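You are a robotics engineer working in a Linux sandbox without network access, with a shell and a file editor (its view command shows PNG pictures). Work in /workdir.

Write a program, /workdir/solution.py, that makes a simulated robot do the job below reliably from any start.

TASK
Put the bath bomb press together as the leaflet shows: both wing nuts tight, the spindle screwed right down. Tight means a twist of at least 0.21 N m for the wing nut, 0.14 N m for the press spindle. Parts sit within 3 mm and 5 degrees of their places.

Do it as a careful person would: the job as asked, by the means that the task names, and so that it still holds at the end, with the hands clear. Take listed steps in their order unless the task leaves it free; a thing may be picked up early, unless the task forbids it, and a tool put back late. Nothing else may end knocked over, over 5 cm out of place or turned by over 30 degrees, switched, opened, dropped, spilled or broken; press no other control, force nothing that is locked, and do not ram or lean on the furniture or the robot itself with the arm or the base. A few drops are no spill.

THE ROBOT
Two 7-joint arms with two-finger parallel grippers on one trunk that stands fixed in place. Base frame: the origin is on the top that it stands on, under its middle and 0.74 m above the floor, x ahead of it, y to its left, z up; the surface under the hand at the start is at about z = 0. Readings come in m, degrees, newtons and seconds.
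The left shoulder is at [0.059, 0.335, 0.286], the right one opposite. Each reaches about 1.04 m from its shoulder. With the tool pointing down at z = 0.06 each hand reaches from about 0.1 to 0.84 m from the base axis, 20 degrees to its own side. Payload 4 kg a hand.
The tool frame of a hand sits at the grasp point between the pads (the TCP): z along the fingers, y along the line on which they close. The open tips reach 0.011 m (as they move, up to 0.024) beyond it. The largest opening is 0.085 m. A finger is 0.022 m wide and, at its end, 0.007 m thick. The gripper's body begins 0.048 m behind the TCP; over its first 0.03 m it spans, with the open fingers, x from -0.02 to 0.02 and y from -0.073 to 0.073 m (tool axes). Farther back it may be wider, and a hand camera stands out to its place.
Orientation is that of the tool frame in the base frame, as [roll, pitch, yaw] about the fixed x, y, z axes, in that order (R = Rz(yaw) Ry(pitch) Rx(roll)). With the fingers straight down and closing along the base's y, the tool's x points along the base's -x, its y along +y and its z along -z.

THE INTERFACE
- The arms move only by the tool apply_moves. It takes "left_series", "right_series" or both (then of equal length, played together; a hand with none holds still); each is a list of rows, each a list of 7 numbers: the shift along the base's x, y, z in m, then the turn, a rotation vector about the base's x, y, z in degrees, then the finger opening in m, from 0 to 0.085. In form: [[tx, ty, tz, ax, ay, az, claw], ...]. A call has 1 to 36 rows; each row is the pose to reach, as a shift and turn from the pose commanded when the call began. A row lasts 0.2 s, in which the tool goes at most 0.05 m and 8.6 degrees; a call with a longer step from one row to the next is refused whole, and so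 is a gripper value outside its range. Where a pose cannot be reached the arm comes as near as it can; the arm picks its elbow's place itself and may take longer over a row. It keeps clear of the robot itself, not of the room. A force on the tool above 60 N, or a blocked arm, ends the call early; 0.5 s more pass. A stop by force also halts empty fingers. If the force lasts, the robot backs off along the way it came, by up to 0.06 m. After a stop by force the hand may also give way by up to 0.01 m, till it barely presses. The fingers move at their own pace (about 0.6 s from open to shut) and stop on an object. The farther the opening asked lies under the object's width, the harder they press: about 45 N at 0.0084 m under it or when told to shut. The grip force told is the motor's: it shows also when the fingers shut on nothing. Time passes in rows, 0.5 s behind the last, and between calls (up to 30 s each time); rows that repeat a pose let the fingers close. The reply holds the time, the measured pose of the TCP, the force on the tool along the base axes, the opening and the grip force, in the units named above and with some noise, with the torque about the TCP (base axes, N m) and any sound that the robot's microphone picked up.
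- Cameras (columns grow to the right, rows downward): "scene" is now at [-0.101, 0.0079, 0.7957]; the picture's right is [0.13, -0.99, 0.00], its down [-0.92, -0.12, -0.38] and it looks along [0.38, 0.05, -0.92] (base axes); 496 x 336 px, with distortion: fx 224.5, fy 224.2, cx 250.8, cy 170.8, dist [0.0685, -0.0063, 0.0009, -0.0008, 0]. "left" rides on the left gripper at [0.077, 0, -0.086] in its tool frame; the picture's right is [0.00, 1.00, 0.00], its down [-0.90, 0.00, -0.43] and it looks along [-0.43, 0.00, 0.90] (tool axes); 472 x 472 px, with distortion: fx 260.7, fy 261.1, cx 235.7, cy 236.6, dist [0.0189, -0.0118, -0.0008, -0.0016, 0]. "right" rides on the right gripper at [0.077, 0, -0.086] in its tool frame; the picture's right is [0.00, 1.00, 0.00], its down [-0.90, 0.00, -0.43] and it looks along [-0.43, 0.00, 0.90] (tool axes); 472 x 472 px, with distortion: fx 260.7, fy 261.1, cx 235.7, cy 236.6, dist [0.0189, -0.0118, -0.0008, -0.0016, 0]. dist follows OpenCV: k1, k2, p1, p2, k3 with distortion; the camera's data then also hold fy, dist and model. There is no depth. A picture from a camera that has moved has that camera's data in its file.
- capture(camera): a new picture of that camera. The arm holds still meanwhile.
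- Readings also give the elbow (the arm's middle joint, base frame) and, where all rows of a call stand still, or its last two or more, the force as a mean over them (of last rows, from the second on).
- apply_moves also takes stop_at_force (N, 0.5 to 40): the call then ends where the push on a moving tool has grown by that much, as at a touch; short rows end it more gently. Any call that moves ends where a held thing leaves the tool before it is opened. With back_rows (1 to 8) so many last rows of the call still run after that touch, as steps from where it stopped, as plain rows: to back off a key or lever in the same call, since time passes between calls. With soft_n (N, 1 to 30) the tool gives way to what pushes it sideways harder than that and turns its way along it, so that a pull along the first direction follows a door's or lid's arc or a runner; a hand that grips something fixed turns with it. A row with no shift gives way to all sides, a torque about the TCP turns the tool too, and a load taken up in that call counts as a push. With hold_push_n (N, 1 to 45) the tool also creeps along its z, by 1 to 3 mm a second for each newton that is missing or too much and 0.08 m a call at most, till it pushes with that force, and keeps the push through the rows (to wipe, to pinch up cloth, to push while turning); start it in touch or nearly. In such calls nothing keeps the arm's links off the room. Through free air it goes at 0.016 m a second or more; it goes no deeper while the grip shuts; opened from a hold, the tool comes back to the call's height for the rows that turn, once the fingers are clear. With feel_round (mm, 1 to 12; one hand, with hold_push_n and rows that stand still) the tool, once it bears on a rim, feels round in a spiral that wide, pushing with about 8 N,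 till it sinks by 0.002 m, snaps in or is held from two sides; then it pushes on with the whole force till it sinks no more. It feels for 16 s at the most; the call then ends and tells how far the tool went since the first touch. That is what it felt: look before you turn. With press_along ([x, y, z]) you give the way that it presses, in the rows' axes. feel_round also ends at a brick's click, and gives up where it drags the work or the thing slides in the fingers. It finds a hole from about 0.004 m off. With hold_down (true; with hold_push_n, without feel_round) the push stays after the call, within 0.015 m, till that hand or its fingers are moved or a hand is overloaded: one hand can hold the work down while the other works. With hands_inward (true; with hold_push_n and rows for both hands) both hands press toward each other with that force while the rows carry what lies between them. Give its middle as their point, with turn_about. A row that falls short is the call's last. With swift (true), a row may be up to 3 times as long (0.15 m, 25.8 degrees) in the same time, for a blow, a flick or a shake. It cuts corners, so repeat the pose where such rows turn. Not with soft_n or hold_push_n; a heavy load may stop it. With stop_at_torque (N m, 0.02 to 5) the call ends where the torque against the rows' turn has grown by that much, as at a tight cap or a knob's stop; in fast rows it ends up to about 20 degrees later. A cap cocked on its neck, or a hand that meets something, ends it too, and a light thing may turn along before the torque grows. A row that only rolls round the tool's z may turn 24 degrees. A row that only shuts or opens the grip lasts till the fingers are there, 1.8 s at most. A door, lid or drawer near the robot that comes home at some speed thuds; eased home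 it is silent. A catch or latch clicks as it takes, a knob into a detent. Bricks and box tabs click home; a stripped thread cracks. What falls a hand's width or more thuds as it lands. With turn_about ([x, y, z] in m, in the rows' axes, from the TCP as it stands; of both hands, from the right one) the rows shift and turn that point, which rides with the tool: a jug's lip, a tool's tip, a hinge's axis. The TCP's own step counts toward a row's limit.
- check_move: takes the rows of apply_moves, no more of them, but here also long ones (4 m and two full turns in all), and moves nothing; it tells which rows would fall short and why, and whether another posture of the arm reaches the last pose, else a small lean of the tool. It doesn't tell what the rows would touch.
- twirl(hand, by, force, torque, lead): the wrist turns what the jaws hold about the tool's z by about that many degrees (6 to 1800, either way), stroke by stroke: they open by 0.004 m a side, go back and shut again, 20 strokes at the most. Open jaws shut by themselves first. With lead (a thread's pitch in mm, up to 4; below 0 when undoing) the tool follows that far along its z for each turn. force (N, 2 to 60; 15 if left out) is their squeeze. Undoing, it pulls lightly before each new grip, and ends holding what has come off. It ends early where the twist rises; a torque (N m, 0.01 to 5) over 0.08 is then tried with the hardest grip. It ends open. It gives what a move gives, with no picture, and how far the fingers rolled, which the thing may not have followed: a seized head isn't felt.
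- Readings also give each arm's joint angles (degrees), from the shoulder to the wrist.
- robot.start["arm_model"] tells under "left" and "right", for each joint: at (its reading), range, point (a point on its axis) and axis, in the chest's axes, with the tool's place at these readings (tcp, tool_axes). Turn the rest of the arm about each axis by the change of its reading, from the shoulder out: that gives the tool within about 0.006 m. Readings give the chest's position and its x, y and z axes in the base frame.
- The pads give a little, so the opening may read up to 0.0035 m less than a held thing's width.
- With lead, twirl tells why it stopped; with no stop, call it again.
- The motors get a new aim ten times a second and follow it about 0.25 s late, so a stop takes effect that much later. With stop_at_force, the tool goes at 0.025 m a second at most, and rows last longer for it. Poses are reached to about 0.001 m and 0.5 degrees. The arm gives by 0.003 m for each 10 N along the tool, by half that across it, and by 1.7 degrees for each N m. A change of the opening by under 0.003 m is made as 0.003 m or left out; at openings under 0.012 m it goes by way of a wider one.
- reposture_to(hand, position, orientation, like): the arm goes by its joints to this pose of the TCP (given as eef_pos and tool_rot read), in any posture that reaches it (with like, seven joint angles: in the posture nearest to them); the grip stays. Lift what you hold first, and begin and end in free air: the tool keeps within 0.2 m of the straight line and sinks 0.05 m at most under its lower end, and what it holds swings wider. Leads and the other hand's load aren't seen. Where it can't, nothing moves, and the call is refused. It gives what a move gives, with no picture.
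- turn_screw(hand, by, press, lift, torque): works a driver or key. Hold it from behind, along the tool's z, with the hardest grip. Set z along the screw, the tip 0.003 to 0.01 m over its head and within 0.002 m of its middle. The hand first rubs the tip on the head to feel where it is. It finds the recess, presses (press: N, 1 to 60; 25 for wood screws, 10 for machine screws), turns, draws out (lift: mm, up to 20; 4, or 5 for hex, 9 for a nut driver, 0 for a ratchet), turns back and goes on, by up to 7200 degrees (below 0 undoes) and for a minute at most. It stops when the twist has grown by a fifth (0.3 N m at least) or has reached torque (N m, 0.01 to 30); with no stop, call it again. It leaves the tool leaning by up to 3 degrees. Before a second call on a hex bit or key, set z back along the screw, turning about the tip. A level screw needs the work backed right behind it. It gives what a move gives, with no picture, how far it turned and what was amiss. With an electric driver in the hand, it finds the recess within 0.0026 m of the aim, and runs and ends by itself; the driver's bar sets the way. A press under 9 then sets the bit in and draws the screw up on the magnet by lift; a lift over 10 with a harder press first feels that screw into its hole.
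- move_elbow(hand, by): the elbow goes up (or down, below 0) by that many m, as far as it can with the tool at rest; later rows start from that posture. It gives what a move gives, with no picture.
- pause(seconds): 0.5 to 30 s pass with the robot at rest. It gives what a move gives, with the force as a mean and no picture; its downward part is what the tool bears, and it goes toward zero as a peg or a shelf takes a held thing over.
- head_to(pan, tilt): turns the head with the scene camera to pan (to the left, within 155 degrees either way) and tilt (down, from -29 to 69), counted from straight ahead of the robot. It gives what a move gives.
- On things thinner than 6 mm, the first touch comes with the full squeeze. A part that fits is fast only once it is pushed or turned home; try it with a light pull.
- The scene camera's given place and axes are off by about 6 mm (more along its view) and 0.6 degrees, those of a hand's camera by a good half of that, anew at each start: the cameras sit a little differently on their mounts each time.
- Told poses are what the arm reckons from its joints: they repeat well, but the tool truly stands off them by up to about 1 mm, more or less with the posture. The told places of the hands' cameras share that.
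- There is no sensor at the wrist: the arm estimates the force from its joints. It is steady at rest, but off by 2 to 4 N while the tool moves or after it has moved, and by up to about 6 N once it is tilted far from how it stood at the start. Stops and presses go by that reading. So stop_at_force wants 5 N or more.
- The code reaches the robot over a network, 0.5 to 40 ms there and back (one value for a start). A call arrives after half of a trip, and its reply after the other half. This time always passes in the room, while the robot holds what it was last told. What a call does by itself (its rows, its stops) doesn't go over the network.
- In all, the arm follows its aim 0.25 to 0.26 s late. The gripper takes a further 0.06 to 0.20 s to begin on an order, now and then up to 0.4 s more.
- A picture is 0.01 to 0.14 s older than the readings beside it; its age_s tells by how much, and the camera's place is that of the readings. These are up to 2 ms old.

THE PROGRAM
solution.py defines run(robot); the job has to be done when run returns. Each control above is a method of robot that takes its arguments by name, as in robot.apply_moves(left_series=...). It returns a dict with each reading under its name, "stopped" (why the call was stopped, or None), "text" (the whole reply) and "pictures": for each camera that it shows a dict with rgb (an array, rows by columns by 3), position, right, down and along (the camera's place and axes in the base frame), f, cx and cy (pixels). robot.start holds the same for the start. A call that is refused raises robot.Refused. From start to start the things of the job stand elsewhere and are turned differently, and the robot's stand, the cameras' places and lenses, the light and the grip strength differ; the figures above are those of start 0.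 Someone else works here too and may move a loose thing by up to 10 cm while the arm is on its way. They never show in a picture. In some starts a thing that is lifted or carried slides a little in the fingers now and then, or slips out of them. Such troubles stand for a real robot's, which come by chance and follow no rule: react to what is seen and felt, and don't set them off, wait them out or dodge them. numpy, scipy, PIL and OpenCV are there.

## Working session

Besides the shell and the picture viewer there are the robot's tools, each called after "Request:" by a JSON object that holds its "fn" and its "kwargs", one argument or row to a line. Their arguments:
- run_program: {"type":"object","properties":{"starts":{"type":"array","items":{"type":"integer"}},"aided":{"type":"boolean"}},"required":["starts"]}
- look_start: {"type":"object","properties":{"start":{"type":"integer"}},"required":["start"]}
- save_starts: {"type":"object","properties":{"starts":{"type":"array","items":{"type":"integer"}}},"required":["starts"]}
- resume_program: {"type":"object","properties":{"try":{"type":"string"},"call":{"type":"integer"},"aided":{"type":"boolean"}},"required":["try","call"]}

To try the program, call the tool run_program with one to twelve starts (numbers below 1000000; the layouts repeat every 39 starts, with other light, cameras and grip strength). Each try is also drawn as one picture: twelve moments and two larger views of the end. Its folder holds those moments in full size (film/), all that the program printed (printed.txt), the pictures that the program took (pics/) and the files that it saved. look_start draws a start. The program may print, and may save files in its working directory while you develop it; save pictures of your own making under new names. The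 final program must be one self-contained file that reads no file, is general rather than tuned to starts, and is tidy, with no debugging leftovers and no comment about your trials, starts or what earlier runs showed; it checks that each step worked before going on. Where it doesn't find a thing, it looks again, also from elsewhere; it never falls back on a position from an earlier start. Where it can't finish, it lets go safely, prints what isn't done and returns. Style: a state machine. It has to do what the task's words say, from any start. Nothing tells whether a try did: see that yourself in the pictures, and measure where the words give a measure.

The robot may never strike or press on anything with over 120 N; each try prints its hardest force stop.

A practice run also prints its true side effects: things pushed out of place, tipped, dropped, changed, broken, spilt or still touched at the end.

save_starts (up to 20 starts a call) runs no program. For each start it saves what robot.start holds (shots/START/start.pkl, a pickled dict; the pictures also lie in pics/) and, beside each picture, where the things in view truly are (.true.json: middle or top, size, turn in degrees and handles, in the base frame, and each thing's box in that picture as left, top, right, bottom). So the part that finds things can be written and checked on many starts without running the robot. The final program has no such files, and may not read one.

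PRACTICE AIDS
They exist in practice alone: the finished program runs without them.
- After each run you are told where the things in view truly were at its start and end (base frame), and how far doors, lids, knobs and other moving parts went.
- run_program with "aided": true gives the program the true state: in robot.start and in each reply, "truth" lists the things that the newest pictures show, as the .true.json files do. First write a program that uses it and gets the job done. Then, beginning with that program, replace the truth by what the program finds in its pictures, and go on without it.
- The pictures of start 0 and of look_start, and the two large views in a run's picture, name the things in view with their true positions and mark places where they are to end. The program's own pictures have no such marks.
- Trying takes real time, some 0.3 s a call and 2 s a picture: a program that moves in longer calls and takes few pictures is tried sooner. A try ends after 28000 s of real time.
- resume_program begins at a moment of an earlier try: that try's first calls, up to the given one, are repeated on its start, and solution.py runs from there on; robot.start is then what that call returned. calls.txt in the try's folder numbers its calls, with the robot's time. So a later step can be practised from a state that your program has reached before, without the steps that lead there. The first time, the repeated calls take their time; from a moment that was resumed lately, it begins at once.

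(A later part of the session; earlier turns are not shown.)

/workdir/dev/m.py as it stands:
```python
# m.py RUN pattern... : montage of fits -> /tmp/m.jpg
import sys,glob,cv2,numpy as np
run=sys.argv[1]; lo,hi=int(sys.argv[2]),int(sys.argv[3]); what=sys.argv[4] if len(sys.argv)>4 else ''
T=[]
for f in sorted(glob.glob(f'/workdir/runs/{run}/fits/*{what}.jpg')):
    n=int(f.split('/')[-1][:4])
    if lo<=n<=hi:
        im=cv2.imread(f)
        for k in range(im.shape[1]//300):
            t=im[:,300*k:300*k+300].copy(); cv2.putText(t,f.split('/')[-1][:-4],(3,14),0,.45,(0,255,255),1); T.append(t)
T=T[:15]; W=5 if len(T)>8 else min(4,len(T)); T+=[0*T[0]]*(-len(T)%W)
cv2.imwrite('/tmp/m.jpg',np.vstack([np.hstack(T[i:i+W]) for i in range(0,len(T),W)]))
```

```bash
cd /workdir; cat src/30_vision.py src/32_mount.py src/34_search.py
```

```text
# ---------------------------------------------------------------- pictures and model fitting

def ramp(value, low, high):
    return np.clip((value - low) / (high - low), 0, 1)


def sample(image, pixels):
    """The image's values at the pixels, between pixel centres too."""
    flat = pixels.reshape(-1, 2).astype(np.float32)
    count = len(flat)
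    flat = np.resize(flat, (count // 1024 + 1, 1024, 2))
    values = cv2.remap(image, flat, None, cv2.INTER_LINEAR, borderMode=cv2.BORDER_REPLICATE)
    return values.reshape(-1, *image.shape[2:])[:count].reshape(*pixels.shape[:-1], *image.shape[2:])


def told_camera(picture):
    return pose(1000 * np.array(picture["position"]),
                np.array([picture["right"], picture["down"], picture["along"]]).T)


def white_of(picture):
    """The colour of the bare table, which fills most of the picture's middle."""
    height, width = picture["rgb"].shape[:2]
    pixels = picture["rgb"][height // 6:height * 5 // 6, width // 6:width * 5 // 6]
    pixels = pixels.reshape(-1, 3).astype(float) + 1
    pixels = pixels[pixels.sum(1) > np.median(pixels.sum(1))]
    tints = pixels / pixels.sum(1, keepdims=True)
    plain = np.abs(tints - np.median(tints, 0)).sum(1)
    return np.median(pixels[plain <= np.median(plain)], 0)


def hue_map(rgb, name):
    red, green, blue = cv2.split(cv2.GaussianBlur(rgb, (0, 0), 0.6))
    light = (red + green + blue) / 3
    warm = (red - blue) / (red + blue + 0.06)
    golden = (green - blue) / (green + blue + 0.05)
    grey = ramp(np.abs(warm), 0.24, 0.12)
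    if name == "teal":
        return ramp((green + blue - 2 * red) / (green + blue + 2 * red + 0.12), 0.08, 0.2)
    if name == "yellow":
        return ramp(golden, 0.28, 0.4) * ramp(warm, 0.2, 0.3)
    if name == "brass":
        around = cv2.medianBlur((255 * np.clip(golden, 0.1, 0.24)).astype(np.uint8), 41) / np.float32(255)
        return ramp(golden - around, 0.04, 0.14) * ramp(warm, 0.15, 0.25)
    if name == "wood":
        return ramp(warm, 0.10, 0.18) * ramp(golden, 0.42, 0.32)
    if name == "dark":
        return grey * ramp(light, 0.52, 0.38)
    if name == "wire":
        disc = cv2.getStructuringElement(cv2.MORPH_ELLIPSE, (7, 7))
        ridges = [cv2.GaussianBlur(cv2.morphologyEx(rgb.mean(-1), kind, disc), (0, 0), 2.2)
                  for kind in (cv2.MORPH_TOPHAT, cv2.MORPH_BLACKHAT)]
        return ramp(np.minimum(*ridges) / (cv2.GaussianBlur(light, (0, 0), 2) + 0.5), 0.007, 0.028)
    return grey * ramp(light, 0.15, 0.3)


class View:
    """A white-balanced picture with its camera's pose and the solids that block it."""

    def __init__(self, picture, camera, white, blinds=()):
        self.camera, self.eye, self.blinds = camera, camera[:3, 3], list(blinds)
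        self.focal = np.array([picture["f"], picture.get("fy", picture["f"])])
        self.centre = np.array([picture["cx"], picture["cy"]])
        self.lens = np.array(picture.get("dist", np.zeros(5)), float)
        self.hues = {}
        self.size = np.array(picture["rgb"].shape[1::-1])
        self.rgb = cv2.GaussianBlur((picture["rgb"] / white).astype(np.float32), (0, 0), 0.6)

    def moved(self, motion):
        """The same view in another frame."""
        other = copy.copy(self)
        other.camera = motion @ self.camera
        other.eye, other.blinds = other.camera[:3, 3], [solid.at(motion) for solid in self.blinds]
        return other

    def project(self, points):
        local = (points - self.eye) @ self.camera[:3, :3]
        depth = np.maximum(local[..., 2], 1.0)
        u, v = (np.clip(local[..., k] / depth, -1.6, 1.6) for k in (0, 1))
        k1, k2, p1, p2 = self.lens[:4]
        square = u * u + v * v
        gain = 1 + square * (k1 + k2 * square)
        return np.stack([u * gain + 2 * p1 * u * v + p2 * (square + 2 * u * u),
                         v * gain + 2 * p2 * u * v + p1 * (square + 2 * v * v)], -1) * self.focal + self.centre

    def within(self, pixels, border=3):
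        return ((pixels > border) & (pixels < self.size - 1 - border)).all(-1)

    def unblocked(self):
        """A mask of the pixels that the blinds leave free."""
        mask = np.ones(self.size[::-1], np.uint8)
        for solid in self.blinds:
            cv2.fillConvexPoly(mask, cv2.convexHull(self.project(solid.skin(15)).astype(np.int32)), 0)
        return cv2.erode(mask, np.ones((7, 7)))

    def free(self, pixels):
        return self.within(pixels) & (sample(self.unblocked, pixels) > 0)

    def across(self, points, tangents):
        """The pixels of edge points and the picture's directions across the edges there."""
        pixels = self.project(points)
        along = unit(self.project(points + 0.2 * tangents) - pixels)
        return pixels, np.stack([along[..., 1], -along[..., 0]], -1)

    def hue(self, name):
        """How much each pixel looks like a kind of surface, from 0 to 1."""
        if name not in self.hues:
            self.hues[name] = hue_map(self.rgb, name)
        return self.hues[name]

    def edge_near(self, pixels, normals, reach, hue):
        """For each pixel the offset along its normal to the likeliest edge, and that edge's clarity."""
        offsets = np.arange(-reach - 2, reach + 2.01, 0.5)
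        lines = pixels[:, None] + normals[:, None] * offsets[:, None]
        side = normals[:, None, ::-1] * [1, -1]
        profile = sum(sample(self.rgb, lines + k * side) for k in (-1, 0, 1)) / 3
        slope = np.linalg.norm(profile[:, 3:-1] - profile[:, 1:-3], axis=-1)
        clarity = slope[:, 2:-2] / (profile[:, 4:-4].mean(-1) + 0.25)
        merit = np.sqrt(clarity) * np.exp(-0.5 * (offsets[4:-4] / reach) ** 2)
        if hue not in ("steel", "wood", "wire"):
            member = sample(self.hue(hue), lines)
            merit *= 0.4 + np.abs(member[:, 8:] - member[:, :-8])
        merit *= (slope[:, 2:-2] >= slope[:, 1:-3]) & (slope[:, 2:-2] > slope[:, 3:-1])
        rows, best = np.arange(len(pixels)), merit.argmax(1)
        a, b, c = (slope[rows, best + k] for k in (1, 2, 3))
        offset = offsets[best + 4] + np.clip(0.25 * (a - c) / np.minimum(a - 2 * b + c, -1e-6), -0.5, 0.5)
        return offset, np.where(merit[rows, best] > 0, ramp(clarity[rows, best], 0.04, 0.14), 0)


# An edge sample is a row of seven: point, tangent and a radius. With a radius, the point
# lies on a cylinder's axis and stands for its outline on one side, as a camera sees it.

def stroke(corners, spacing=4.0):
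    rows = []
    for a, b in itertools.pairwise(np.asarray(corners, float)):
        count = max(1, round(np.linalg.norm(b - a) / spacing))
        rows += [[*(a + (b - a) * (k + 0.5) / count), *unit(b - a), 0] for k in range(count)]
    return np.array(rows)


def rim(radius, z, x=0.0, y=0.0, spacing=3.0):
    points = circle(radius, z, max(14, round(6.3 * radius / spacing)))
    return np.c_[points + [x, y, 0], cross(Z, points) / radius, np.zeros(len(points))]


def flanks(radius, low, high, x=0.0, y=0.0, spacing=3.0):
    axis = stroke([(x, y, low), (x, y, high)], spacing)[:, :6]
    return np.concatenate([np.c_[axis, np.full(len(axis), side * radius)] for side in (-1, 1)])


def oblong(half_x, half_y, z, x=0.0, y=0.0, spacing=5.0):
    signs = [(-1, -1), (1, -1), (1, 1), (-1, 1), (-1, -1)]
    return stroke([(x + a * half_x, y + b * half_y, z) for a, b in signs], spacing)


class Shape:
    """A thing's solids, the edges that show in a picture, its colour and points that have it."""

    def __init__(self, solids, edges, hue=None, marks=()):
        self.solids, self.edges = solids, np.concatenate(edges)
        self.hue, self.marks = hue, np.array(marks, float)

    def at(self, p):
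        return [solid.at(p) for solid in self.solids]

    def skin(self):
        return np.concatenate([solid.skin(np.clip(solid.half.max() / 4, 2, 6)) for solid in self.solids])

    def middle(self):
        bounds = np.array([solid.bounds for solid in self.solids])
        return (bounds[:, :3].min(0) + bounds[:, 3:].max(0)) / 2

    def radius(self):
        return np.linalg.norm(self.skin - self.middle, axis=1).max()

    def plan(self, p, most=60):
        """Points and tangents of the level edges that show from above."""
        points, tangents = carry(p, self.edges[:, :3]), self.edges[:, 3:6] @ p[:3, :3].T
        points += self.edges[:, 6:] * unit(cross(tangents, Z))
        seen = np.abs(tangents[:, 2]) < 0.6
        for solid in self.at(p):
            seen[seen] = solid.distance(points[seen] + 3 * Z) > 0.3
        keep = np.unique(np.linspace(0, seen.sum() - 1, most).astype(int))
        return points[seen][keep], tangents[seen][keep]

    def colour_match(self, p, views, others=()):
        """How well the views show the shape's hue at its marks."""
        marks, values = carry(p, self.marks), [np.zeros(1)]
        for view in views:
            seen = view.free(view.project(marks))
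            for solid in others:
                seen[seen] = ~solid.hides(marks[seen], view.eye)
            values.append(sample(view.hue(self.hue), view.project(marks))[seen])
        return float(np.concatenate(values).mean())

    def outline(self, p, view, others=()):
        """Points and tangents of the edges that the view shows of the shape at pose p."""
        points, tangents = carry(p, self.edges[:, :3]), self.edges[:, 3:6] @ p[:3, :3].T
        radius = self.edges[:, 6:]
        toward = view.eye - points
        toward -= tangents * (toward * tangents).sum(1, keepdims=True)
        lean = np.abs(radius) / np.maximum(np.linalg.norm(toward, axis=1, keepdims=True), 1e-6)
        points = points + np.abs(radius) * np.minimum(lean, 1) * unit(toward)
        points += radius * np.sqrt(np.maximum(1 - lean ** 2, 0)) * cross(tangents, unit(toward))
        seen = (lean[:, 0] < 0.7) & view.within(view.project(points))
        seen &= np.linalg.norm(cross(tangents, unit(view.eye - points)), axis=1) > 0.2
        for solids, slack in ((self.at(p), 0.35), (view.blinds, -1.0), (others, 0.35)):
            for solid in solids:
                seen[seen] = ~solid.hides(points[seen], view.eye, slack)
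        return points[seen], tangents[seen]


class Coil(Shape):
    """A spring, which is told from other things by the even pitch of its turns."""

    PITCH, RADIUS = 7.14, 8.6
    HEIGHTS = np.arange(9, 93, 0.5)

    def colour_match(self, p, views, others=()):
        axis, window = carry(p, np.outer(self.HEIGHTS, Z)), np.hanning(len(self.HEIGHTS))
        scores, weights = [0.7], [0.25]
        for view in views:
            side = unit(cross(view.eye - axis, p[:3, 2]))
            front = cross(p[:3, 2], side)
            lines = view.project(np.stack([axis + self.RADIUS * (math.cos(a) * front + math.sin(a) * side)
                                           for a in np.radians((-60, -30, 0, 30, 60))]))
            seen = view.free(lines[2])
            for solid in others:
                seen[seen] = ~solid.hides((axis + self.RADIUS * front)[seen], view.eye)
            shades = np.log(sample(view.rgb, lines).mean(-1) + 0.1)
            waves = (shades - cv2.blur(shades, (29, 1))) * np.exp(2j * np.pi * self.HEIGHTS / self.PITCH)
            depth = 2 * np.abs(waves @ (window * seen)).mean() / (window @ seen + 1)
            scale = np.linalg.norm(lines[2, -1] - lines[2, 0]) / np.ptp(self.HEIGHTS)
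            scores.append(1.5 * ramp(depth, 0.015, max(0.03, 0.09 * scale - 0.01)))
            weights.append(ramp(scale, 0.45, 0.8) * ramp(seen.mean(), 0.4, 0.8))
        return super().colour_match(p, views, others) * np.average(scores, weights=weights)

    def overlaid(self, p, views):
        """A lying spring has no clean outline: the pose near p, its y level, that best covers the wire in the views."""
        def spread(sides, heights, weight):
            return [(0, y, z, weight / len(sides) / len(heights)) for y in sides for z in heights]

        along = range(3, 100, 8)
        probes = np.array(spread((-8, -4, 0, 4, 8), along, 3) + spread((-15, -12, 12, 15), along, -1.5)
                          + spread((-4, 4), (1, 4, 98, 101), 1) + spread((-4, 4), (-8, -4, 106, 110), -1))
        poses = [about(carry(p, self.middle), Z * yaw) @ p @ pose((0, side, slide))
                 for yaw in range(-14, 15, 2) for side in range(-6, 7) for slide in range(-20, 21, 2)]
        points = np.array([carry(q, probes[:, :3]) for q in poses])
        cover = sum(np.where(view.free(pixels), sample(view.hue(self.hue), pixels), 0.5)
                    for view in views for pixels in [view.project(points)])
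        return poses[np.argmax(cover @ probes[:, 3])]


class Fit(typing.NamedTuple):
    pose: np.ndarray
    support: float
    count: int


def pixel_rates(view, points, normals, centre):
    """How the points' pixels move along the normals with a shift and a turn about the centre."""
    pixels = view.project(points)
    shift = np.stack([((view.project(points + 0.1 * axis) - pixels) * normals).sum(1) / 0.1
                      for axis in (X, Y, Z)], 1)
    return np.c_[shift, np.radians(cross(points - centre, shift))]


def fit(shape, start, views, spread, reaches=(6, 4, 2.5, 1.5, 1.5), others=(), axes=None, prior=None):
    """Draws a shape's edges onto the pictures' edges.

    spread tells how far the pose may stray from the prior: three shifts and three turns,
    along the given axes. The fit's support is the share of the edges that were found.
    """
    prior = start if prior is None else prior
    frame = np.kron(np.eye(2), np.eye(3) if axes is None else axes)
    stiffness = frame @ np.diag(1 / np.square(spread)) @ frame.T
    p, support, count = start, 0.0, 0
    for reach in reaches:
        rates, offsets, clarity = [], [], []
        for view in views:
            points, tangents = shape.outline(p, view, others)
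            if len(points):
                pixels, normals = view.across(points, tangents)
                offset, clear = view.edge_near(pixels, normals, reach, shape.hue)
                rates.append(pixel_rates(view, points, normals, p[:3, 3]))
                offsets.append(offset)
                clarity.append(clear)
        if not rates:
            return Fit(p, 0.0, 0)
        rates, offsets, clarity = map(np.concatenate, (rates, offsets, clarity))
        strayed = np.r_[p[:3, 3] - prior[:3, 3], turn_of(p[:3, :3] @ prior[:3, :3].T)]
        change = np.zeros(6)
        for scale in (reach, reach / 2, reach / 3, reach / 3):
            weights = clarity / (1 + ((offsets - rates @ change) / scale) ** 2) / scale ** 2 / 4
            change = np.linalg.solve(rates.T @ (weights[:, None] * rates) + stiffness,
                                     rates.T @ (weights * offsets) - stiffness @ strayed)
        p = pose(p[:3, 3] + change[:3], turn(change[3:]) @ p[:3, :3])
        support = float(np.mean(clarity * np.exp(-0.5 * ((offsets - rates @ change) / 0.6) ** 2)))
        count = len(offsets)
    return Fit(p, support, count)
# ---------------------------------------------------------------- a hand camera's true place

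# Stretches of one open finger's outline in the tool frame, with the finger on their right.
FINGER_OUTLINE = np.array([
    [(-3.41, 42.6, 10.26), (7.31, 42.6, 10.26)], [(-10.44, 42.6, -23.65), (-10.41, 42.6, 4.85)],
    [(10.41, 44.14, 8.19), (10.38, 50.19, 8.32)], [(10.56, 8.99, -49.12), (10.45, 15.78, -49.08)],
    [(10.62, 2.08, -50.72), (10.56, 8.14, -49.06)], [(8.24, 16.18, -50.47), (8.42, 18.74, -51.61)],
    [(8.29, 19.15, -51.75), (8.55, 21, -53.16)], [(8.67, 21.35, -53.6), (8.46, 22.72, -54.81)],
    [(7.57, 55.85, -10.9), (7.61, 55.9, -18.91)], [(11.65, 52.4, -28.02), (12.93, 53.59, -30.61)],
    [(12.89, 55.33, -33.15), (11.33, 57.32, -35.43)]])


def true_mount(pictures, told):
    """The camera's pose in the tool frame, from the open fingers' outline in its pictures."""
    shares = (np.arange(8)[:, None, None] + 0.5) / 8
    points = (FINGER_OUTLINE[:, 0] * (1 - shares) + FINGER_OUTLINE[:, 1] * shares).reshape(-1, 3)
    tangents = np.tile(unit(FINGER_OUTLINE[:, 1] - FINGER_OUTLINE[:, 0]), (8, 1))
    points, tangents = np.r_[points, points * [1, -1, 1]], np.r_[tangents, tangents * [-1, 1, -1]]
    view = View(pictures[0], told, np.ones(3))
    light = np.mean([cv2.GaussianBlur(p["rgb"].mean(2).astype(np.float32), (0, 0), 0.6) for p in pictures], 0)

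    normals = view.across(points, tangents)[1]
    shifts = np.stack(np.meshgrid(*np.linspace(-1, 1, 25) * [[10], [9], [14]]), -1).reshape(-1, 3)
    pixels = view.project(points[::2] + shifts[:, None])
    smooth = cv2.GaussianBlur(np.log(light + 10), (0, 0), 1.5)
    steps = sample(smooth, pixels + 2.5 * normals[::2]) - sample(smooth, pixels - 2.5 * normals[::2])
    hand = pose(shifts[np.clip(steps, -0.5, 0.5).sum(1).argmax()])

    for reach in (5, 3, 2, 2, 2):
        moved = carry(hand, points)
        pixels, normals = view.across(moved, tangents @ hand[:3, :3].T)
        offsets = np.arange(-reach - 1, reach + 1.01, 0.25)
        lines = pixels[:, None] + normals[:, None] * offsets[:, None]
        profile = sum(sample(light, lines + k * normals[:, None, ::-1] * [1, -1]) for k in (-1, 0, 1)) / 3
        slope = profile[:, 8:] - profile[:, :-8]
        rows, best = np.arange(len(points)), np.clip(slope.argmax(1), 2, slope.shape[1] - 3)
        a, b, c = (slope[rows, best + k] for k in (-2, 0, 2))
        found = offsets[best + 4] + np.clip(0.25 * (a - c) / np.minimum(a - 2 * b + c, -1e-6), -0.5, 0.5)
        clear = (b > 8) & view.within(pixels) & (np.abs(found) < reach - 0.5)
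        rates, change = pixel_rates(view, moved, normals, view.eye), np.zeros(6)
        stiffness = np.diag([0.01, 0.01, 0.01, 8, 8, 8])
        for scale in (reach / 2, reach / 4, reach / 6, reach / 6):
            weights = clear / (scale ** 2 + (found - rates @ change) ** 2)
            change = np.linalg.solve(rates.T @ (weights[:, None] * rates) + stiffness, rates.T @ (weights * found)
                                     - stiffness @ np.r_[0, 0, 0, turn_of(hand[:3, :3])])
        hand = pose(view.eye + change[:3], turn(change[3:])) @ pose(-view.eye) @ hand
    return inverse(hand) @ told, float(np.mean(clear & (np.abs(found - rates @ change) < 0.6)))
# ---------------------------------------------------------------- searching the table

class Search:
    """What several views show on level planes over a stretch of the table.

    A thing's edges and colour agree between the views only on the planes where they truly lie.
    """

    CELL, LEVEL, BORDER = 2.0, 4.0, 20

    def __init__(self, views, low, high, screens):
        self.views, self.screens = views, screens
        self.corner = np.array(low, float) - self.CELL * self.BORDER
        coarse = np.ceil(((np.array(high) - low) / self.CELL + 2 * self.BORDER) / 4).astype(int)
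        self.shape = tuple(4 * coarse)
        steps = [self.corner[k] + self.CELL * (4 * np.arange(coarse[k]) + 1.5) for k in (0, 1)]
        self.lattice = np.stack(np.meshgrid(*steps, [0.0], indexing="ij"), -1)[:, :, 0]
        self.planes = {}

    def plane(self, level, hue):
        """A hue on one plane; for no hue the edges, as a vector at twice their normal's angle."""
        if (level, hue) not in self.planes:
            total, weights = 0.0, 0.4
            points = self.lattice + Z * level * self.LEVEL
            for view in self.views:
                pixels = view.project(points)
                weight = view.free(pixels) * ramp(unit(view.eye - points)[..., 2], 0.55, 0.85)
                for solid in self.screens:
                    weight[weight > 0] *= ~solid.hides(points[weight > 0], view.eye)
                pixels, weight = (cv2.resize(a.astype(np.float32), self.shape[::-1]) for a in (pixels, weight))
                image = cv2.remap(view.hue(hue) if hue else view.rgb, pixels, None, cv2.INTER_LINEAR)
                total = total + weight * (image if hue else self.edge_field(image))
                weights = weights + weight
            self.planes[level, hue] = np.round(127 * total / weights).astype(np.int8)
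        return self.planes[level, hue]

    @staticmethod
    def edge_field(image):
        def mean(a):
            return cv2.transform(a, np.full((1, 3), 1 / 3))

        dx, dy = cv2.Sobel(image, -1, 0, 1, scale=0.25), cv2.Sobel(image, -1, 1, 0, scale=0.25)
        xx, yy, xy = mean(dx * dx), mean(dy * dy), mean(dx * dy)
        strength = xx + yy + (0.09 * (mean(image) + 0.25)) ** 2
        return np.stack([cv2.GaussianBlur(a / strength, (0, 0), 0.8) for a in (xx - yy, 2 * xy)])

    def gather(self, cells, points, hue):
        """The planes' values under the points, set off from each cell."""
        offsets = np.round(points[:, :2] / self.CELL).astype(int) @ [self.shape[1], 1]
        for offset, height in zip(offsets, points[:, 2]):
            plane = self.plane(round(height / self.LEVEL), hue)
            yield plane.reshape(*plane.shape[:-2], -1).take(cells + offset, axis=-1, mode="clip")

    def likely_cells(self, shape, p):
        """Every other cell round which the shape's hue shows, and some edge."""
        marks = carry(p, shape.marks)
        level = round(marks[:, 2].mean() / self.LEVEL)
        spread = max(2.0, np.abs(marks[:, :2]).mean() / self.CELL)
        coloured = cv2.GaussianBlur(self.plane(level, shape.hue).astype(np.float32), (0, 0), spread)
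        busy = cv2.GaussianBlur(np.hypot(*self.plane(level, None).astype(np.float32)), (0, 0), spread)
        likely = np.zeros(self.shape, bool)
        inner = (slice(self.BORDER, -self.BORDER, 2),) * 2
        likely[inner] = ((coloured > 6) & (busy > 4))[inner]
        return np.flatnonzero(likely)

    def guesses(self, shape, rests, count, taken):
        """The likeliest poses of a shape that rests in one of the ways, outside the taken solids."""
        centre = shape.marks.mean(0)
        rests = [shifted(p, -carry(p, centre) * [1, 1, 0]) for p in rests]
        cells = functools.reduce(np.union1d, (self.likely_cells(shape, p) for p in (rests[0], rests[-1])))
        places = self.corner + self.CELL * np.stack(np.unravel_index(cells, self.shape), 1)
        for solid in taken:
            vacant = solid.distance(np.c_[places, np.full(len(cells), carry(rests[0], centre)[2])]) > 3
            cells, places = cells[vacant], places[vacant]
        best, which = np.zeros(len(cells)), np.zeros(len(cells), int)
        for index, p in enumerate(rests):
            points, tangents = shape.plan(p)
            double = 2 * np.arctan2(tangents[:, 1], tangents[:, 0])
            wanted = -np.stack([np.cos(double), np.sin(double)], 1).astype(np.float32)
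            edges = sum(w @ values for w, values in zip(wanted, self.gather(cells, points, None)))
            colour = sum(v.astype(np.float32) for v in self.gather(cells, carry(p, shape.marks), shape.hue))
            score = np.maximum(edges / len(points) + 10, 0) * colour / len(shape.marks)
            which[score > best] = index
            best = np.maximum(best, score)
        found = []
        while len(found) < count and best.any():
            top = best.argmax()
            found.append(shifted(rests[which[top]], [*places[top], 0]))
            best[np.linalg.norm(places - places[top], axis=1) < 18] = 0
        return found
```

```bash
cd /workdir; cat src/40_things.py src/45_parts.py; cat dev/ev.py dev/ed.py; python3 dev/m.py 027_start51 505 665; ls -la /tmp/m.jpg
```

```text
# ---------------------------------------------------------------- the things of the job

def drum(radius, low, high, x=0.0, y=0.0, spacing=3.0):
    """The edges of a cylinder."""
    return np.concatenate([rim(radius, low, x, y, spacing), rim(radius, high, x, y, spacing),
                           flanks(radius, low, high, x, y, spacing)])


def patch(xs, ys, z):
    return [(x, y, z) for x in xs for y in ys]


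POSTS, RAILS = (-70.0, 70.0), (-45.0, 45.0)
PLATE_TOP, PIN_TOP, SHOULDER, BAR_TOP, STUD_TOP = 16.0, 43.0, 142.0, 156.0, 169.0
BOARD_TOP, RAIL_TOP, BLOCK_TOP, PEG_TOP = 8.0, 20.0, 42.0, 36.0
BLOCK, SPRING_PEGS, NUT_PEGS = (65.0, 63.0), ((0.0, 45.0), (-75.0, 45.0)), ((-85.0, 63.0), (-20.0, 63.0))

BASE = Shape(
    [box((-95, 95), (-55, 55), (0, PLATE_TOP - 1)), cylinder(4, PLATE_TOP, PIN_TOP),
     *(cylinder(6, PLATE_TOP, SHOULDER, x) for x in POSTS),
     *(cylinder(3, SHOULDER, STUD_TOP, x) for x in POSTS)],
    [oblong(95, 55, PLATE_TOP - 1), flanks(4, 19, 39, spacing=2),
     *(flanks(5.9, 20, 139, x, spacing=5) for x in POSTS), *(rim(5.6, SHOULDER - 0.2, x) for x in POSTS),
     *(flanks(2.9, 146, 166, x, spacing=1.5) for x in POSTS)],
    "teal", patch((-85, -40, 40, 85), (-44, -20, 20, 44), PLATE_TOP))

BOARD_MARKS = patch((-110, -55, 0, 55, 110), (-80, 0, 80), BOARD_TOP)
DIE_BOARD = Shape(
    [box((-120, 120), (-90, 90), (0, BOARD_TOP)), *(cylinder(5, BOARD_TOP, PEG_TOP, *at) for at in SPRING_PEGS)],
    [oblong(120, 90, BOARD_TOP, spacing=8)], "wood", BOARD_MARKS)
BAR_BOARD = Shape(
    [box((-120, 120), (-90, 90), (0, BOARD_TOP)),
     *(box((x - 5, x + 5), (-87, 32), (BOARD_TOP, RAIL_TOP)) for x in RAILS),
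     *(cylinder(2.5, BOARD_TOP, 17, *at) for at in NUT_PEGS),
     box((BLOCK[0] - 18, BLOCK[0] + 18), (BLOCK[1] - 18, BLOCK[1] + 18), (BOARD_TOP, BLOCK_TOP))],
    [oblong(120, 90, BOARD_TOP, spacing=10), oblong(18, 18, BLOCK_TOP, *BLOCK, spacing=3),
     rim(6.8, BLOCK_TOP, *BLOCK, spacing=1.5)], "wood", BOARD_MARKS)

BLOCK_FACE = Shape(BAR_BOARD.solids[-1:], [oblong(18, 18, BLOCK_TOP, *BLOCK, spacing=2), rim(6.8, BLOCK_TOP, *BLOCK, 1.2)],
                   "wood", patch((BLOCK[0] - 12, BLOCK[0] + 12), (BLOCK[1] - 12, BLOCK[1] + 12), BLOCK_TOP))

SHEET = pose((0, -97, 0), turn(X * 60.5))
LEAFLET = Shape(
    [box((-210, 210), (0, 303), (-6, 0)).at(SHEET), box((-210, 210), (45, 97), (0, 250))],
    [stroke(carry(SHEET, corners), 8) for corners in (
        [(-210, 100, 0), (-210, 3, 0), (210, 3, 0), (210, 100, 0)],
        [(106, 25, 0), (198, 25, 0), (198, 77, 0), (106, 77, 0), (106, 25, 0)])],
    "teal", carry(SHEET, patch((115, 135, 170, 190), (32, 70), 0) + patch((-168, -135, -68, -35, 28, 72), (30,), 0)
                  + patch((-170, -70, 30, 130), (120,), 0)))

RING = Shape([cylinder(29, 0, 14, bore=5.2)], [drum(28.6, 0, 14), rim(5.4, 14, spacing=1.5)],
             "dark", np.r_[circle(14, 13, 5), circle(24, 13, 10)])
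LOWER_DIE = Shape([cylinder(24, 0, 38)], [rim(23.8, 0), flanks(23.9, 0, 37), rim(22, 38, spacing=1.5), rim(24, 37.3)],
                  "steel", np.r_[circle(9, 38, 4), circle(19, 38, 8)])
SLEEVE = Shape([cylinder(28, 0, 62, bore=25)], [drum(27.9, 0, 62), rim(25.3, 62), rim(25.3, 0)],
               "yellow", np.r_[circle(26, 31, 10), circle(26, 54, 10)])
UPPER_DIE = Shape([cylinder(24, 0, 29), cylinder(9, 29, 48)],
                  [drum(23.9, 0, 29), rim(8.8, 47.5, spacing=1.3), flanks(9, 31, 46, spacing=1.3)],
                  "steel", np.r_[circle(4, 48, 3), circle(17, 29, 8)])
SPRING = Coil([cylinder(9.7, 0, 102, bore=7.5)],
              [flanks(9.4, 2, 100, spacing=2.5), rim(9.6, 1.2, spacing=2), rim(9.6, 100.8, spacing=1.5)],
              "wire", [(6 * math.cos(z), 6 * math.sin(z), z) for z in range(1, 102, 4)])
PLATEN = Shape([box((-85, 85), (-20, 20), (0, 8))],
               [oblong(85, 19.9, 8), oblong(85, 19.9, 0, spacing=10), *(rim(6.65, 8, x, spacing=1.5) for x in POSTS)],
               "steel", patch((-55, -28, 0, 28, 55), (-12, 12), 8))
CROSS_BAR = Shape([box((-85, 85), (-15, 15), (0, 14)), cylinder(12, 14, 18)],
                  [oblong(85, 14.9, 14), oblong(85, 14.9, 0, spacing=10), rim(12, 17.8, spacing=2),
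                   rim(6.25, 18, spacing=1.5), *(rim(3.4, 14, x, spacing=1.1) for x in POSTS)],
                  "teal", patch((-80, -55, -40, -25, 25, 40, 55, 80), (-7, 7), 11))

HUB, WING_THICKNESS = 9.4, 2.6
WING = [(7, 2.7), (11.5, 5), (14.5, 8), (16.3, 11.5), (16.6, 14.5), (16, 17.5), (14.3, 19.3), (12, 19.6),
        (9.7, 18.3), (8.2, 14.7), (6.3, 9.5)]
WING_NUT = Shape(
    [cylinder(7, 0, HUB),
     *(box((-3.6, 3.6), (-1.5, 1.5), (-7.5, 7.5)).at(pose((side * 11.4, 0, 11.7), turn(Y * side * 18)))
       for side in (-1, 1))],
    [drum(7, 0, HUB, spacing=1.5), rim(3, HUB),
     *(stroke([(side * x, y, z) for x, z in WING], 1.8) for side in (-1, 1) for y in (-1.3, 1.3))],
    "brass", [(side * x, 0, z) for x, z in ((3, 3), (4, 7), (10, 7), (12, 11), (13, 16)) for side in (-1, 1)])

LOBES = circle(19, 0, 6)[:, :2]
STAR = [(21.3 + 2.7 * math.cos(6 * a)) * np.array([math.cos(a), math.sin(a)]) for a in np.radians(range(0, 361, 6))]
SPINDLE = Shape(
    [cylinder(5.8, 0, 60), cylinder(10, 32, 37), cylinder(18.4, 60, 76), *(cylinder(4.6, 60, 76, *at) for at in LOBES)],
    [flanks(5.6, 4, 31, spacing=2), rim(4, 0), drum(10, 32, 37), flanks(6, 38, 59, spacing=2),
     *(stroke([(*at, z) for at in STAR]) for z in (60.3, 75.7)), *(flanks(5, 61, 75, *at) for at in LOBES)],
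    "dark", np.r_[circle(8, 70, 3), circle(17, 69, 6)])
class Grip(typing.NamedTuple):
    """The pads take a part on both sides of a point of its axis."""
    height: float
    width: float
    yaws: tuple
    depth: float  # how far the fingertips reach past that point
    spare: float  # and how much of that may be given up

    def tool(self, yaw, pitch):
        """The tool's pose in the part's frame."""
        return (pose(Z * self.height, turn(Z * yaw) @ turn(Y * pitch) @ pointing_down(0))
                @ pose(Z * (self.depth - tip_reach(self.width))))


class Thread(typing.NamedTuple):
    start: float  # the height of the part's foot where the thread takes
    pitch: float
    opening: float  # that lets the fingers pass round the part
    heave: float  # the turn with which the hand tries whether it is tight
    tight: float  # N m; the job asks for that much at least


class Kind(typing.NamedTuple):
    """A kind of part and how it goes into the press; heights are of its foot over the base's."""
    shape: Shape
    grips: tuple
    entry: float  # where it first meets the press
    seat: float
    period: int = 0  # the turn after which it looks the same, 0 if it is round
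    flips: bool = False  # whether it is the same upside down
    usual: tuple = ((0, 0),)  # tilt and roll of the ways in which it is likely to lie
    fallen: tuple = ()  # and of those after a fall
    floors: tuple = (0.0, BOARD_TOP)
    drop: float = 0.0  # how far above its seat it is let go
    guide: str = None  # the part that it has to be lined up with, if not the base
    thread: Thread = None


ALL_ROUND = tuple(range(0, 360, 20))
ON_AN_EDGE = ((0, 0), (13, 0))
KINDS = {
    "riser ring": Kind(RING, (Grip(7, 58, ALL_ROUND, 5, 6),), PIN_TOP, 16, flips=True,
                       usual=ON_AN_EDGE, fallen=((30, 0), (90, 0))),
    "lower die": Kind(LOWER_DIE, (Grip(21, 48, ALL_ROUND, 13, 7),), PIN_TOP, 30,
                      usual=ON_AN_EDGE, fallen=((90, 0), (180, 0))),
    "sleeve": Kind(SLEEVE, (Grip(44, 56, ALL_ROUND, 15, 9),), 68, 30, flips=True,
                   usual=ON_AN_EDGE, fallen=((90, 0),), guide="lower die"),
    "upper die": Kind(UPPER_DIE, (Grip(40, 18, ALL_ROUND, 8.5, 6), Grip(16, 48, ALL_ROUND, 10, 6)), 92, 68,
                      usual=ON_AN_EDGE, fallen=((90, 0), (130, 0), (180, 0)), guide="sleeve"),
    "spring": Kind(SPRING, (Grip(84, 20, ALL_ROUND, 12, 9),), STUD_TOP, 16, flips=True, fallen=((90, 0),), drop=17),
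    "platen": Kind(PLATEN, (Grip(4, 40, (0, 180), 10, 10),), STUD_TOP, 118, 180, flips=True,
                   floors=(RAIL_TOP, 0.0)),
    "cross bar": Kind(CROSS_BAR, (Grip(7, 30, (0, 180), 11, 9),), STUD_TOP, SHOULDER, 180,
                      floors=(RAIL_TOP, 0.0)),
    "wing nut": Kind(WING_NUT, (Grip(5, 14, (0, 180), 3, 2),), STUD_TOP, BAR_TOP, 180,
                     usual=((0, 0), (90, 0), (90, 15), (90, -15), (116, 0)), thread=Thread(162, 1, 44, 6, 0.21)),
    "spindle": Kind(SPINDLE, (Grip(68, 41, tuple(range(0, 360, 60)), 13, 9),
                              Grip(68, 48, tuple(range(30, 360, 60)), 13, 8)),
                    160, 126.5, 60, usual=((0, 0), (90, 0), (76, 0)), fallen=((180, 0), (90, 30), (76, 30)),
                    guide="cross bar", thread=Thread(136.5, 1.75, 64, 2, 0.14))}

# The leaflet's steps: the part and its place along the base.
STEPS = (("riser ring", 0.0), ("lower die", 0.0), ("sleeve", 0.0), ("upper die", 0.0),
         *(("spring", x) for x in POSTS), ("platen", 0.0), ("cross bar", 0.0),
         *(("wing nut", x) for x in POSTS), ("spindle", 0.0))


def rests(shape, ways, floors, period):
    """Poses in which a shape rests on the floors, turned in steps that the search can tell apart."""
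    step = np.clip(400 / np.abs(shape.skin[:, :2]).max(), 3.0, 15.0)
    poses = []
    for tilt, roll in ways:
        lying = spun(X * tilt) @ spun(Z * roll)
        low = carry(lying, shape.skin)[:, 2].min()
        yaws = np.arange(0, 360, 45 if 0 < tilt < 45 else min(step, 10)) if tilt % 180 else np.arange(0, period or 1, step)
        poses += [shifted(spun(Z * yaw) @ lying, Z * (floor - low)) for yaw in yaws for floor in floors]
    return poses
# short list of the unusual events of runs, with the last screw strokes
import sys,re,glob
for run in sys.argv[1:]:
  for d in sorted(glob.glob(f'/workdir/runs/{run}*')):
    L=open(d+'/dev.txt').read().split('\n'); ev=[]; hd=''; cur=[]; sc=[]; loc={}
    for l in L:
        if l.startswith('['):
            if cur: sc.append(f'{hd}:{len(cur)} '+' '.join(cur[-3:]))
            cur=[]; w=l.replace('[','').replace(']','').split(); n=w[0]; hd=w[3]+w[4][:3]; last=l
            if w[4] in('nudge','make_room','lower','hand_over') or (w[4]=='survey' and n!='0'): ev.append(f'{n}:{hd}')
            loc[w[3]]=loc.get(w[3],0)+1
        t=l.strip()
        if t.startswith('SETBACK'): ev.append(f'{n}:{hd}!{t[8:60]}')
        elif t.startswith(('DETOUR','REFUSED','SOUND')): ev.append(f'{n}:{t[:40]}')
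        elif t.startswith('felt'): ev.append(f'{n}:{hd} felt')
        elif 'left the tool' in t: ev.append(f'{n}:{hd} SLIP')
        elif t.startswith('stop') and 'torque grew' not in t and 'sank' not in t: ev.append(f'{n}:{t[:90]}')
        m=re.match(r'(seen|held|base|guide|block) ([\d.]+)',t)
        if m and float(m[2])<.33: ev.append(f'{n}:{hd} {m[1]}{m[2]}')
        m=re.match(r'stroke (\S+) (\S+) (\S+)',t)
        if m: s=f'{float(m[1]):.0f}/{float(m[2]):.1f}'
        m=re.match(r'twist (\S+)',t)
        if m: cur.append(s+'/T'+m[1])
    print('==',d.split('/')[-1],last,'states',list(loc.values())); print('  ','; '.join(ev)); print('  ',' | '.join(sc))
def sub(path,old,new):
    s=open(path).read(); assert s.count(old)==1,(path,old[:50],s.count(old)); open(path,'w').write(s.replace(old,new))
def between(path,a,b,new):
    s=open(path).read(); i=s.index(a); j=s.index(b,i) if b else len(s); open(path,'w').write(s[:i]+new+s[j:])
J,P,K,S,A,V,T,G,H=['/workdir/src/'+f+'.py' for f in('80_job','70_plans','45_parts','60_scene','50_arm','30_vision','40_things','10_geometry','20_hand')]
-rw-r--r-- 1 agent agent 223878 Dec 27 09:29 /tmp/m.jpg
```

View /tmp/m.jpg

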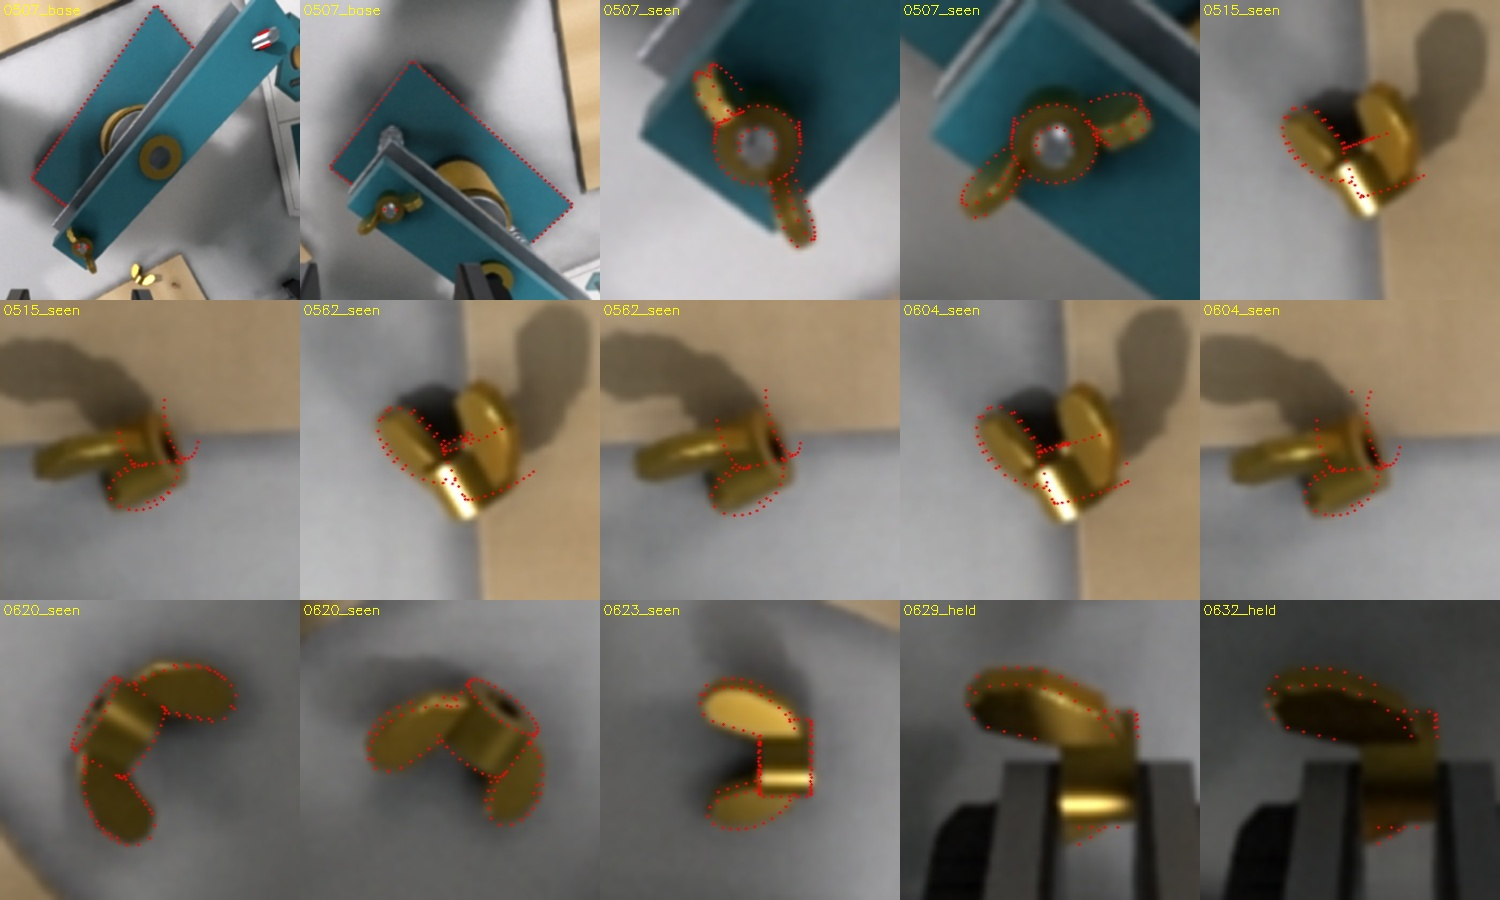

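```bash
cd /workdir; cat dev/show.py; awk '/^\[/{n=substr($1,2)+0} n>=480&&n<=720' runs/027_start51/dev.txt | cut -c1-200 | head -90
```

```text
import sys,re,glob
# show.py RUN [from_step to_step] [-v] : compact dev log
A=[a for a in sys.argv[1:] if a[0]!='-']; run=A[0]; lo=int(A[1]) if len(A)>1 else 0; hi=int(A[2]) if len(A)>2 else 99; V='-v' in sys.argv
for d in sorted(glob.glob(f'/workdir/runs/{run}*')):
    if '_start' in run and not d.endswith(run): continue
    print('==',d.split('/')[-1]); step=0; o=''
    for l in open(d+'/dev.txt'):
        m=re.match(r'\[(\d+) t=(\d+) cpu=(\d+)\] (\d+) (\w+) ?(.*)',l)
        if m:
            step=int(m[4])
            if lo<=step<=hi and m[5]!='choose':
                o+=(f'\n{step} {m[5][:3].upper()} {m[6]} [{m[1]} t{m[2]}]' if m[5] in('locate','survey') else f' |{m[5][:4]}{m[1]}')
        elif lo<=step<=hi and not l.startswith("    [('"):
            l=re.sub(r'\s+',' ',l.strip()).replace('[ ','[').replace(' ]',']')
            l=l.replace('; the commanded pose is now the measured one','').replace('the torque grew by the amount asked','TQ').replace('stopped in ','')
            l=re.sub(r' \((left|right) hand\)','',l)
            if l.startswith('stroke') and not V: w=l.split(); o+=f' {float(w[1]):.0f}@{float(w[2]):.1f}'+(f'F{max(abs(float(x.strip("[]"))) for x in w[4:]):.0f}' if max(abs(float(x.strip("[]"))) for x in w[4:])>6 else ''); continue
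            if l.startswith('twist'): t=float(l.split()[1]); o+=f'({t:.2f})' if abs(t)>.09 else ''; continue
            if l.endswith('TQ'): o+=' TQ'; continue
            l=re.sub(r'(-?\d+\.\d)\d+',r'\1',l) if not l.startswith(('seen','held','base','guide')) else l[:10]+re.sub(r'(-?\d+\.\d)\d+',r'\1',l[10:])
            if not V:
                if l.startswith('at '): continue
                if l.startswith(('base','guide','block','held')):
                    n=[abs(float(x)) for x in re.findall(r'-?\d+\.\d*',l[10:])]
                    if max(n)<2.5: l=l[:10].strip()
                if l.startswith('gripped'): l=' '.join(l.split()[:3])
                l=re.sub(r' turned \[.*?\]','',l) if not l.startswith('held') else l; l=re.sub(r'moved \[.*?\] \| ','',l)
            o+=' '+l.replace('moved ','').replace('vs truth ','e').replace('tilt ','t')[:150]
    print(o)
[499 t=813 cpu=134] 8 verify wing nut
    base 0.79 moved [-0.2   0.2  -0.04] turned [-0.04  0.    0.17]
    seen 0.50 moved [-0.31 -0.24  0.23] turned [   0.33    0.53 -110.55] | vs truth [ 0.61 -0.13 -0.4 ] tilt 0.5/0
[507 t=822 cpu=135] 8 advance wing nut
[507 t=822 cpu=135] 9 choose wing nut
[507 t=822 cpu=135] 9 locate wing nut
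    seen 0.36 moved [ -5.07   1.51 -13.28] turned [ -7.83  17.07 -10.96] | vs truth [ -3.16  -2.94 -11.19] tilt 112.2/100
[515 t=837 cpu=139] 9 nudge wing nut
    SETBACK there is no way to take the wing nut
[515 t=837 cpu=139] 9 recover wing nut
[516 t=841 cpu=139] 9 survey wing nut
    [('leafle', (493, 214, 130, 0)), ('base', (257, 179, 84, 0)), ('bar bo', (176, -99, 21, 0)), ('die bo', (262, 413, 18, 0)), ('riser ', (257, 180, 23, 1)), ('lower ', (258, 179, 49, 0)), ('sleeve',
[556 t=884 cpu=154] 9 choose wing nut
[556 t=884 cpu=154] 9 locate wing nut
    seen 0.37 moved [-3.53 -0.13 -3.31] turned [ -3.8   12.69 -14.47] | vs truth [-2.03 -2.93 -9.3 ] tilt 104.9/100
[562 t=905 cpu=156] 9 nudge wing nut
    SETBACK there is no way to take the wing nut
[562 t=905 cpu=156] 9 recover wing nut
[563 t=908 cpu=156] 9 survey wing nut
    [('leafle', (493, 214, 130, 0)), ('base', (257, 179, 84, 0)), ('bar bo', (176, -99, 21, 0)), ('die bo', (262, 413, 18, 0)), ('riser ', (257, 179, 23, 0)), ('lower ', (258, 179, 49, 0)), ('sleeve',
[597 t=945 cpu=169] 9 choose wing nut
[597 t=945 cpu=169] 9 locate wing nut
    seen 0.42 moved [-3.43 -0.87 -5.34] turned [ 5.69 21.65 -9.06] | vs truth [-2.69 -3.71 -9.19] tilt 111.5/100
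[604 t=966 cpu=171] 9 nudge wing nut
[614 t=986 cpu=171] 9 locate wing nut
    seen 0.59 moved [-1.61  0.13  3.18] turned [ -3.81 -24.69   9.73] | vs truth [-0.05  0.29 -0.01] tilt 90.0/90
    plan left cost 11.0 w 9 lean 3 yaw -64 to table False
[620 t=991 cpu=172] 9 approach wing nut
    seen 0.68 moved [-0.11  0.62 -0.01] turned [-0.01 -0.   -0.  ] | vs truth [-0.16  0.91 -0.02] tilt 90.0/90
[623 t=994 cpu=172] 9 grasp wing nut
    at [ 0.37 -0.51  0.1 ]
    gripped 9.1 28.9 [1.1 1.8 0.7]
[628 t=1000 cpu=172] 9 hand_over wing nut
    held 0.61 moved [-0.22 -0.08  0.36] turned [ 0.05  0.43 -0.08] | vs truth [-0.89  0.32 -0.1 ] tilt 89.9/88
[629 t=1000 cpu=173] 9 carry wing nut
    held 0.59 moved [-0.07 -0.07  0.09] turned [ 0.02  0.28 -0.06] | vs truth [-0.96  1.19 -0.42] tilt 87.0/86
[632 t=1002 cpu=174] 9 insert wing nut
    inserted 0.01 [ 0.66 -0.42] [ 0.9 -0.2  0.9]
[634 t=1006 cpu=174] 9 release wing nut
[636 t=1008 cpu=174] 9 locate wing nut
    seen 0.51 moved [ 0.2   1.71 -0.51] turned [-15.02  -5.18  -0.69] | vs truth [ 0.2   0.49 -0.02] tilt 90.0/90
    plan right cost 6.0 w 9 lean 16 yaw -60 to table False
[642 t=1013 cpu=177] 9 approach wing nut
    seen 0.59 moved [ 0.91 -0.59 -0.01] turned [-0.    0.   -0.06] | vs truth [ 1.11 -0.1  -0.02] tilt 90.0/90
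[647 t=1027 cpu=177] 9 grasp wing nut
    at [0.32 0.24 0.12]
    gripped 9.1 28.5 [-1.6  0.1  0.5]
[652 t=1034 cpu=177] 9 hand_over wing nut
    held 0.59 moved [-3.78  0.12  4.27] turned [ -0.   -15.01   0.01] | vs truth [-1.14  2.95 -5.39] tilt 90.3/91
    held 0.49 moved [ 0.04  0.17 -0.09] turned [0.   0.01 0.  ] | vs truth [-2.45  5.47 -1.2 ] tilt 39.6/40
    taken 4.1 [-0.16 -2.26  0.41] [-1.3 -1.1  2.7]
[662 t=1054 cpu=179] 9 carry wing nut
    held 0.30 moved [-0.41 -0.16 -0.73] turned [ 0.06  0.03 -0.16] | vs truth [-4.12 -1.56  1.83] tilt 0.1/5
[667 t=1060 cpu=180] 9 insert wing nut
    inserted -0.01 [-0.38 -0.45] [ 1.2 -1.7  0.5]
[669 t=1063 cpu=180] 9 release wing nut
[671 t=1066 cpu=180] 9 locate wing nut
    seen 0.56 moved [3.73 1.99 0.  ] turned [-0.   -0.    0.15] | vs truth [-0.27 -0.23 -0.03] tilt 0.0/0
    plan left cost 3.5 w 14 lean 0 yaw -120 to base True
[677 t=1071 cpu=181] 9 approach wing nut
    seen 0.58 moved [ 0.02 -0.44 -0.  ] turned [ 0.   -0.   -0.01] | vs truth [-0.25 -0.67 -0.03] tilt 0.0/0
[681 t=1076 cpu=181] 9 grasp wing nut
    at [0.15 0.36 0.61]
    gripped 13.9 28.8 [-1.8  0.7  1.5]
[686 t=1083 cpu=181] 9 carry wing nut
    held 0.53 moved [-0.5   0.01 -0.26] turned [ 0.01  0.15 -0.12] | vs truth [-0.9  -0.71  0.13] tilt 0.4/0
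    held 0.49 moved [ 0.03 -0.1   0.03] turned [-0.04  0.02  0.05] | vs truth [ 0.07 -0.05  0.1 ] tilt 0.5/1
    base 0.72 moved [-1.17  0.57 -0.95] turned [-0.01  0.06 -0.36]
[692 t=1091 cpu=183] 9 insert wing nut
    inserted 0.75 [ 0.16 -0.37] [-0.8  0.2  1.5]
[698 t=1098 cpu=183] 9 screw wing nut
    stroke 180.5 5.5 13.9 [ 0.7 -1.4  1.9]
    twist 0.08
    stroke 180.2 5.0 13.9 [-1.5  0.7  2.7]
    twist -0.01
    stroke 180.3 4.5 13.9 [-2.   2.   0.5]
    twist 0.01
    stroke 180.2 4.0 13.9 [-0.5  0.2  0.7]
    twist 0.01
    stroke 180.1 3.5 13.9 [-1.3  1.3  2. ]
    twist 0.0
    stroke 179.5 3.0 12.7 [1.6 4.  0.5]
    twist 0.07
    stroke 180.3 2.5 12.7 [-3.6 -0.6  1.9]
    twist 0.07
    stroke 180.2 2.0 12.7 [-0.7 -0.2  0.7]
    twist -0.04
    stroke 180.4 1.5 12.7 [1.5 0.9 0.8]
    twist 0.05
    stroke 180.1 0.99 12.7 [-0.2  0.2  0.4]
```

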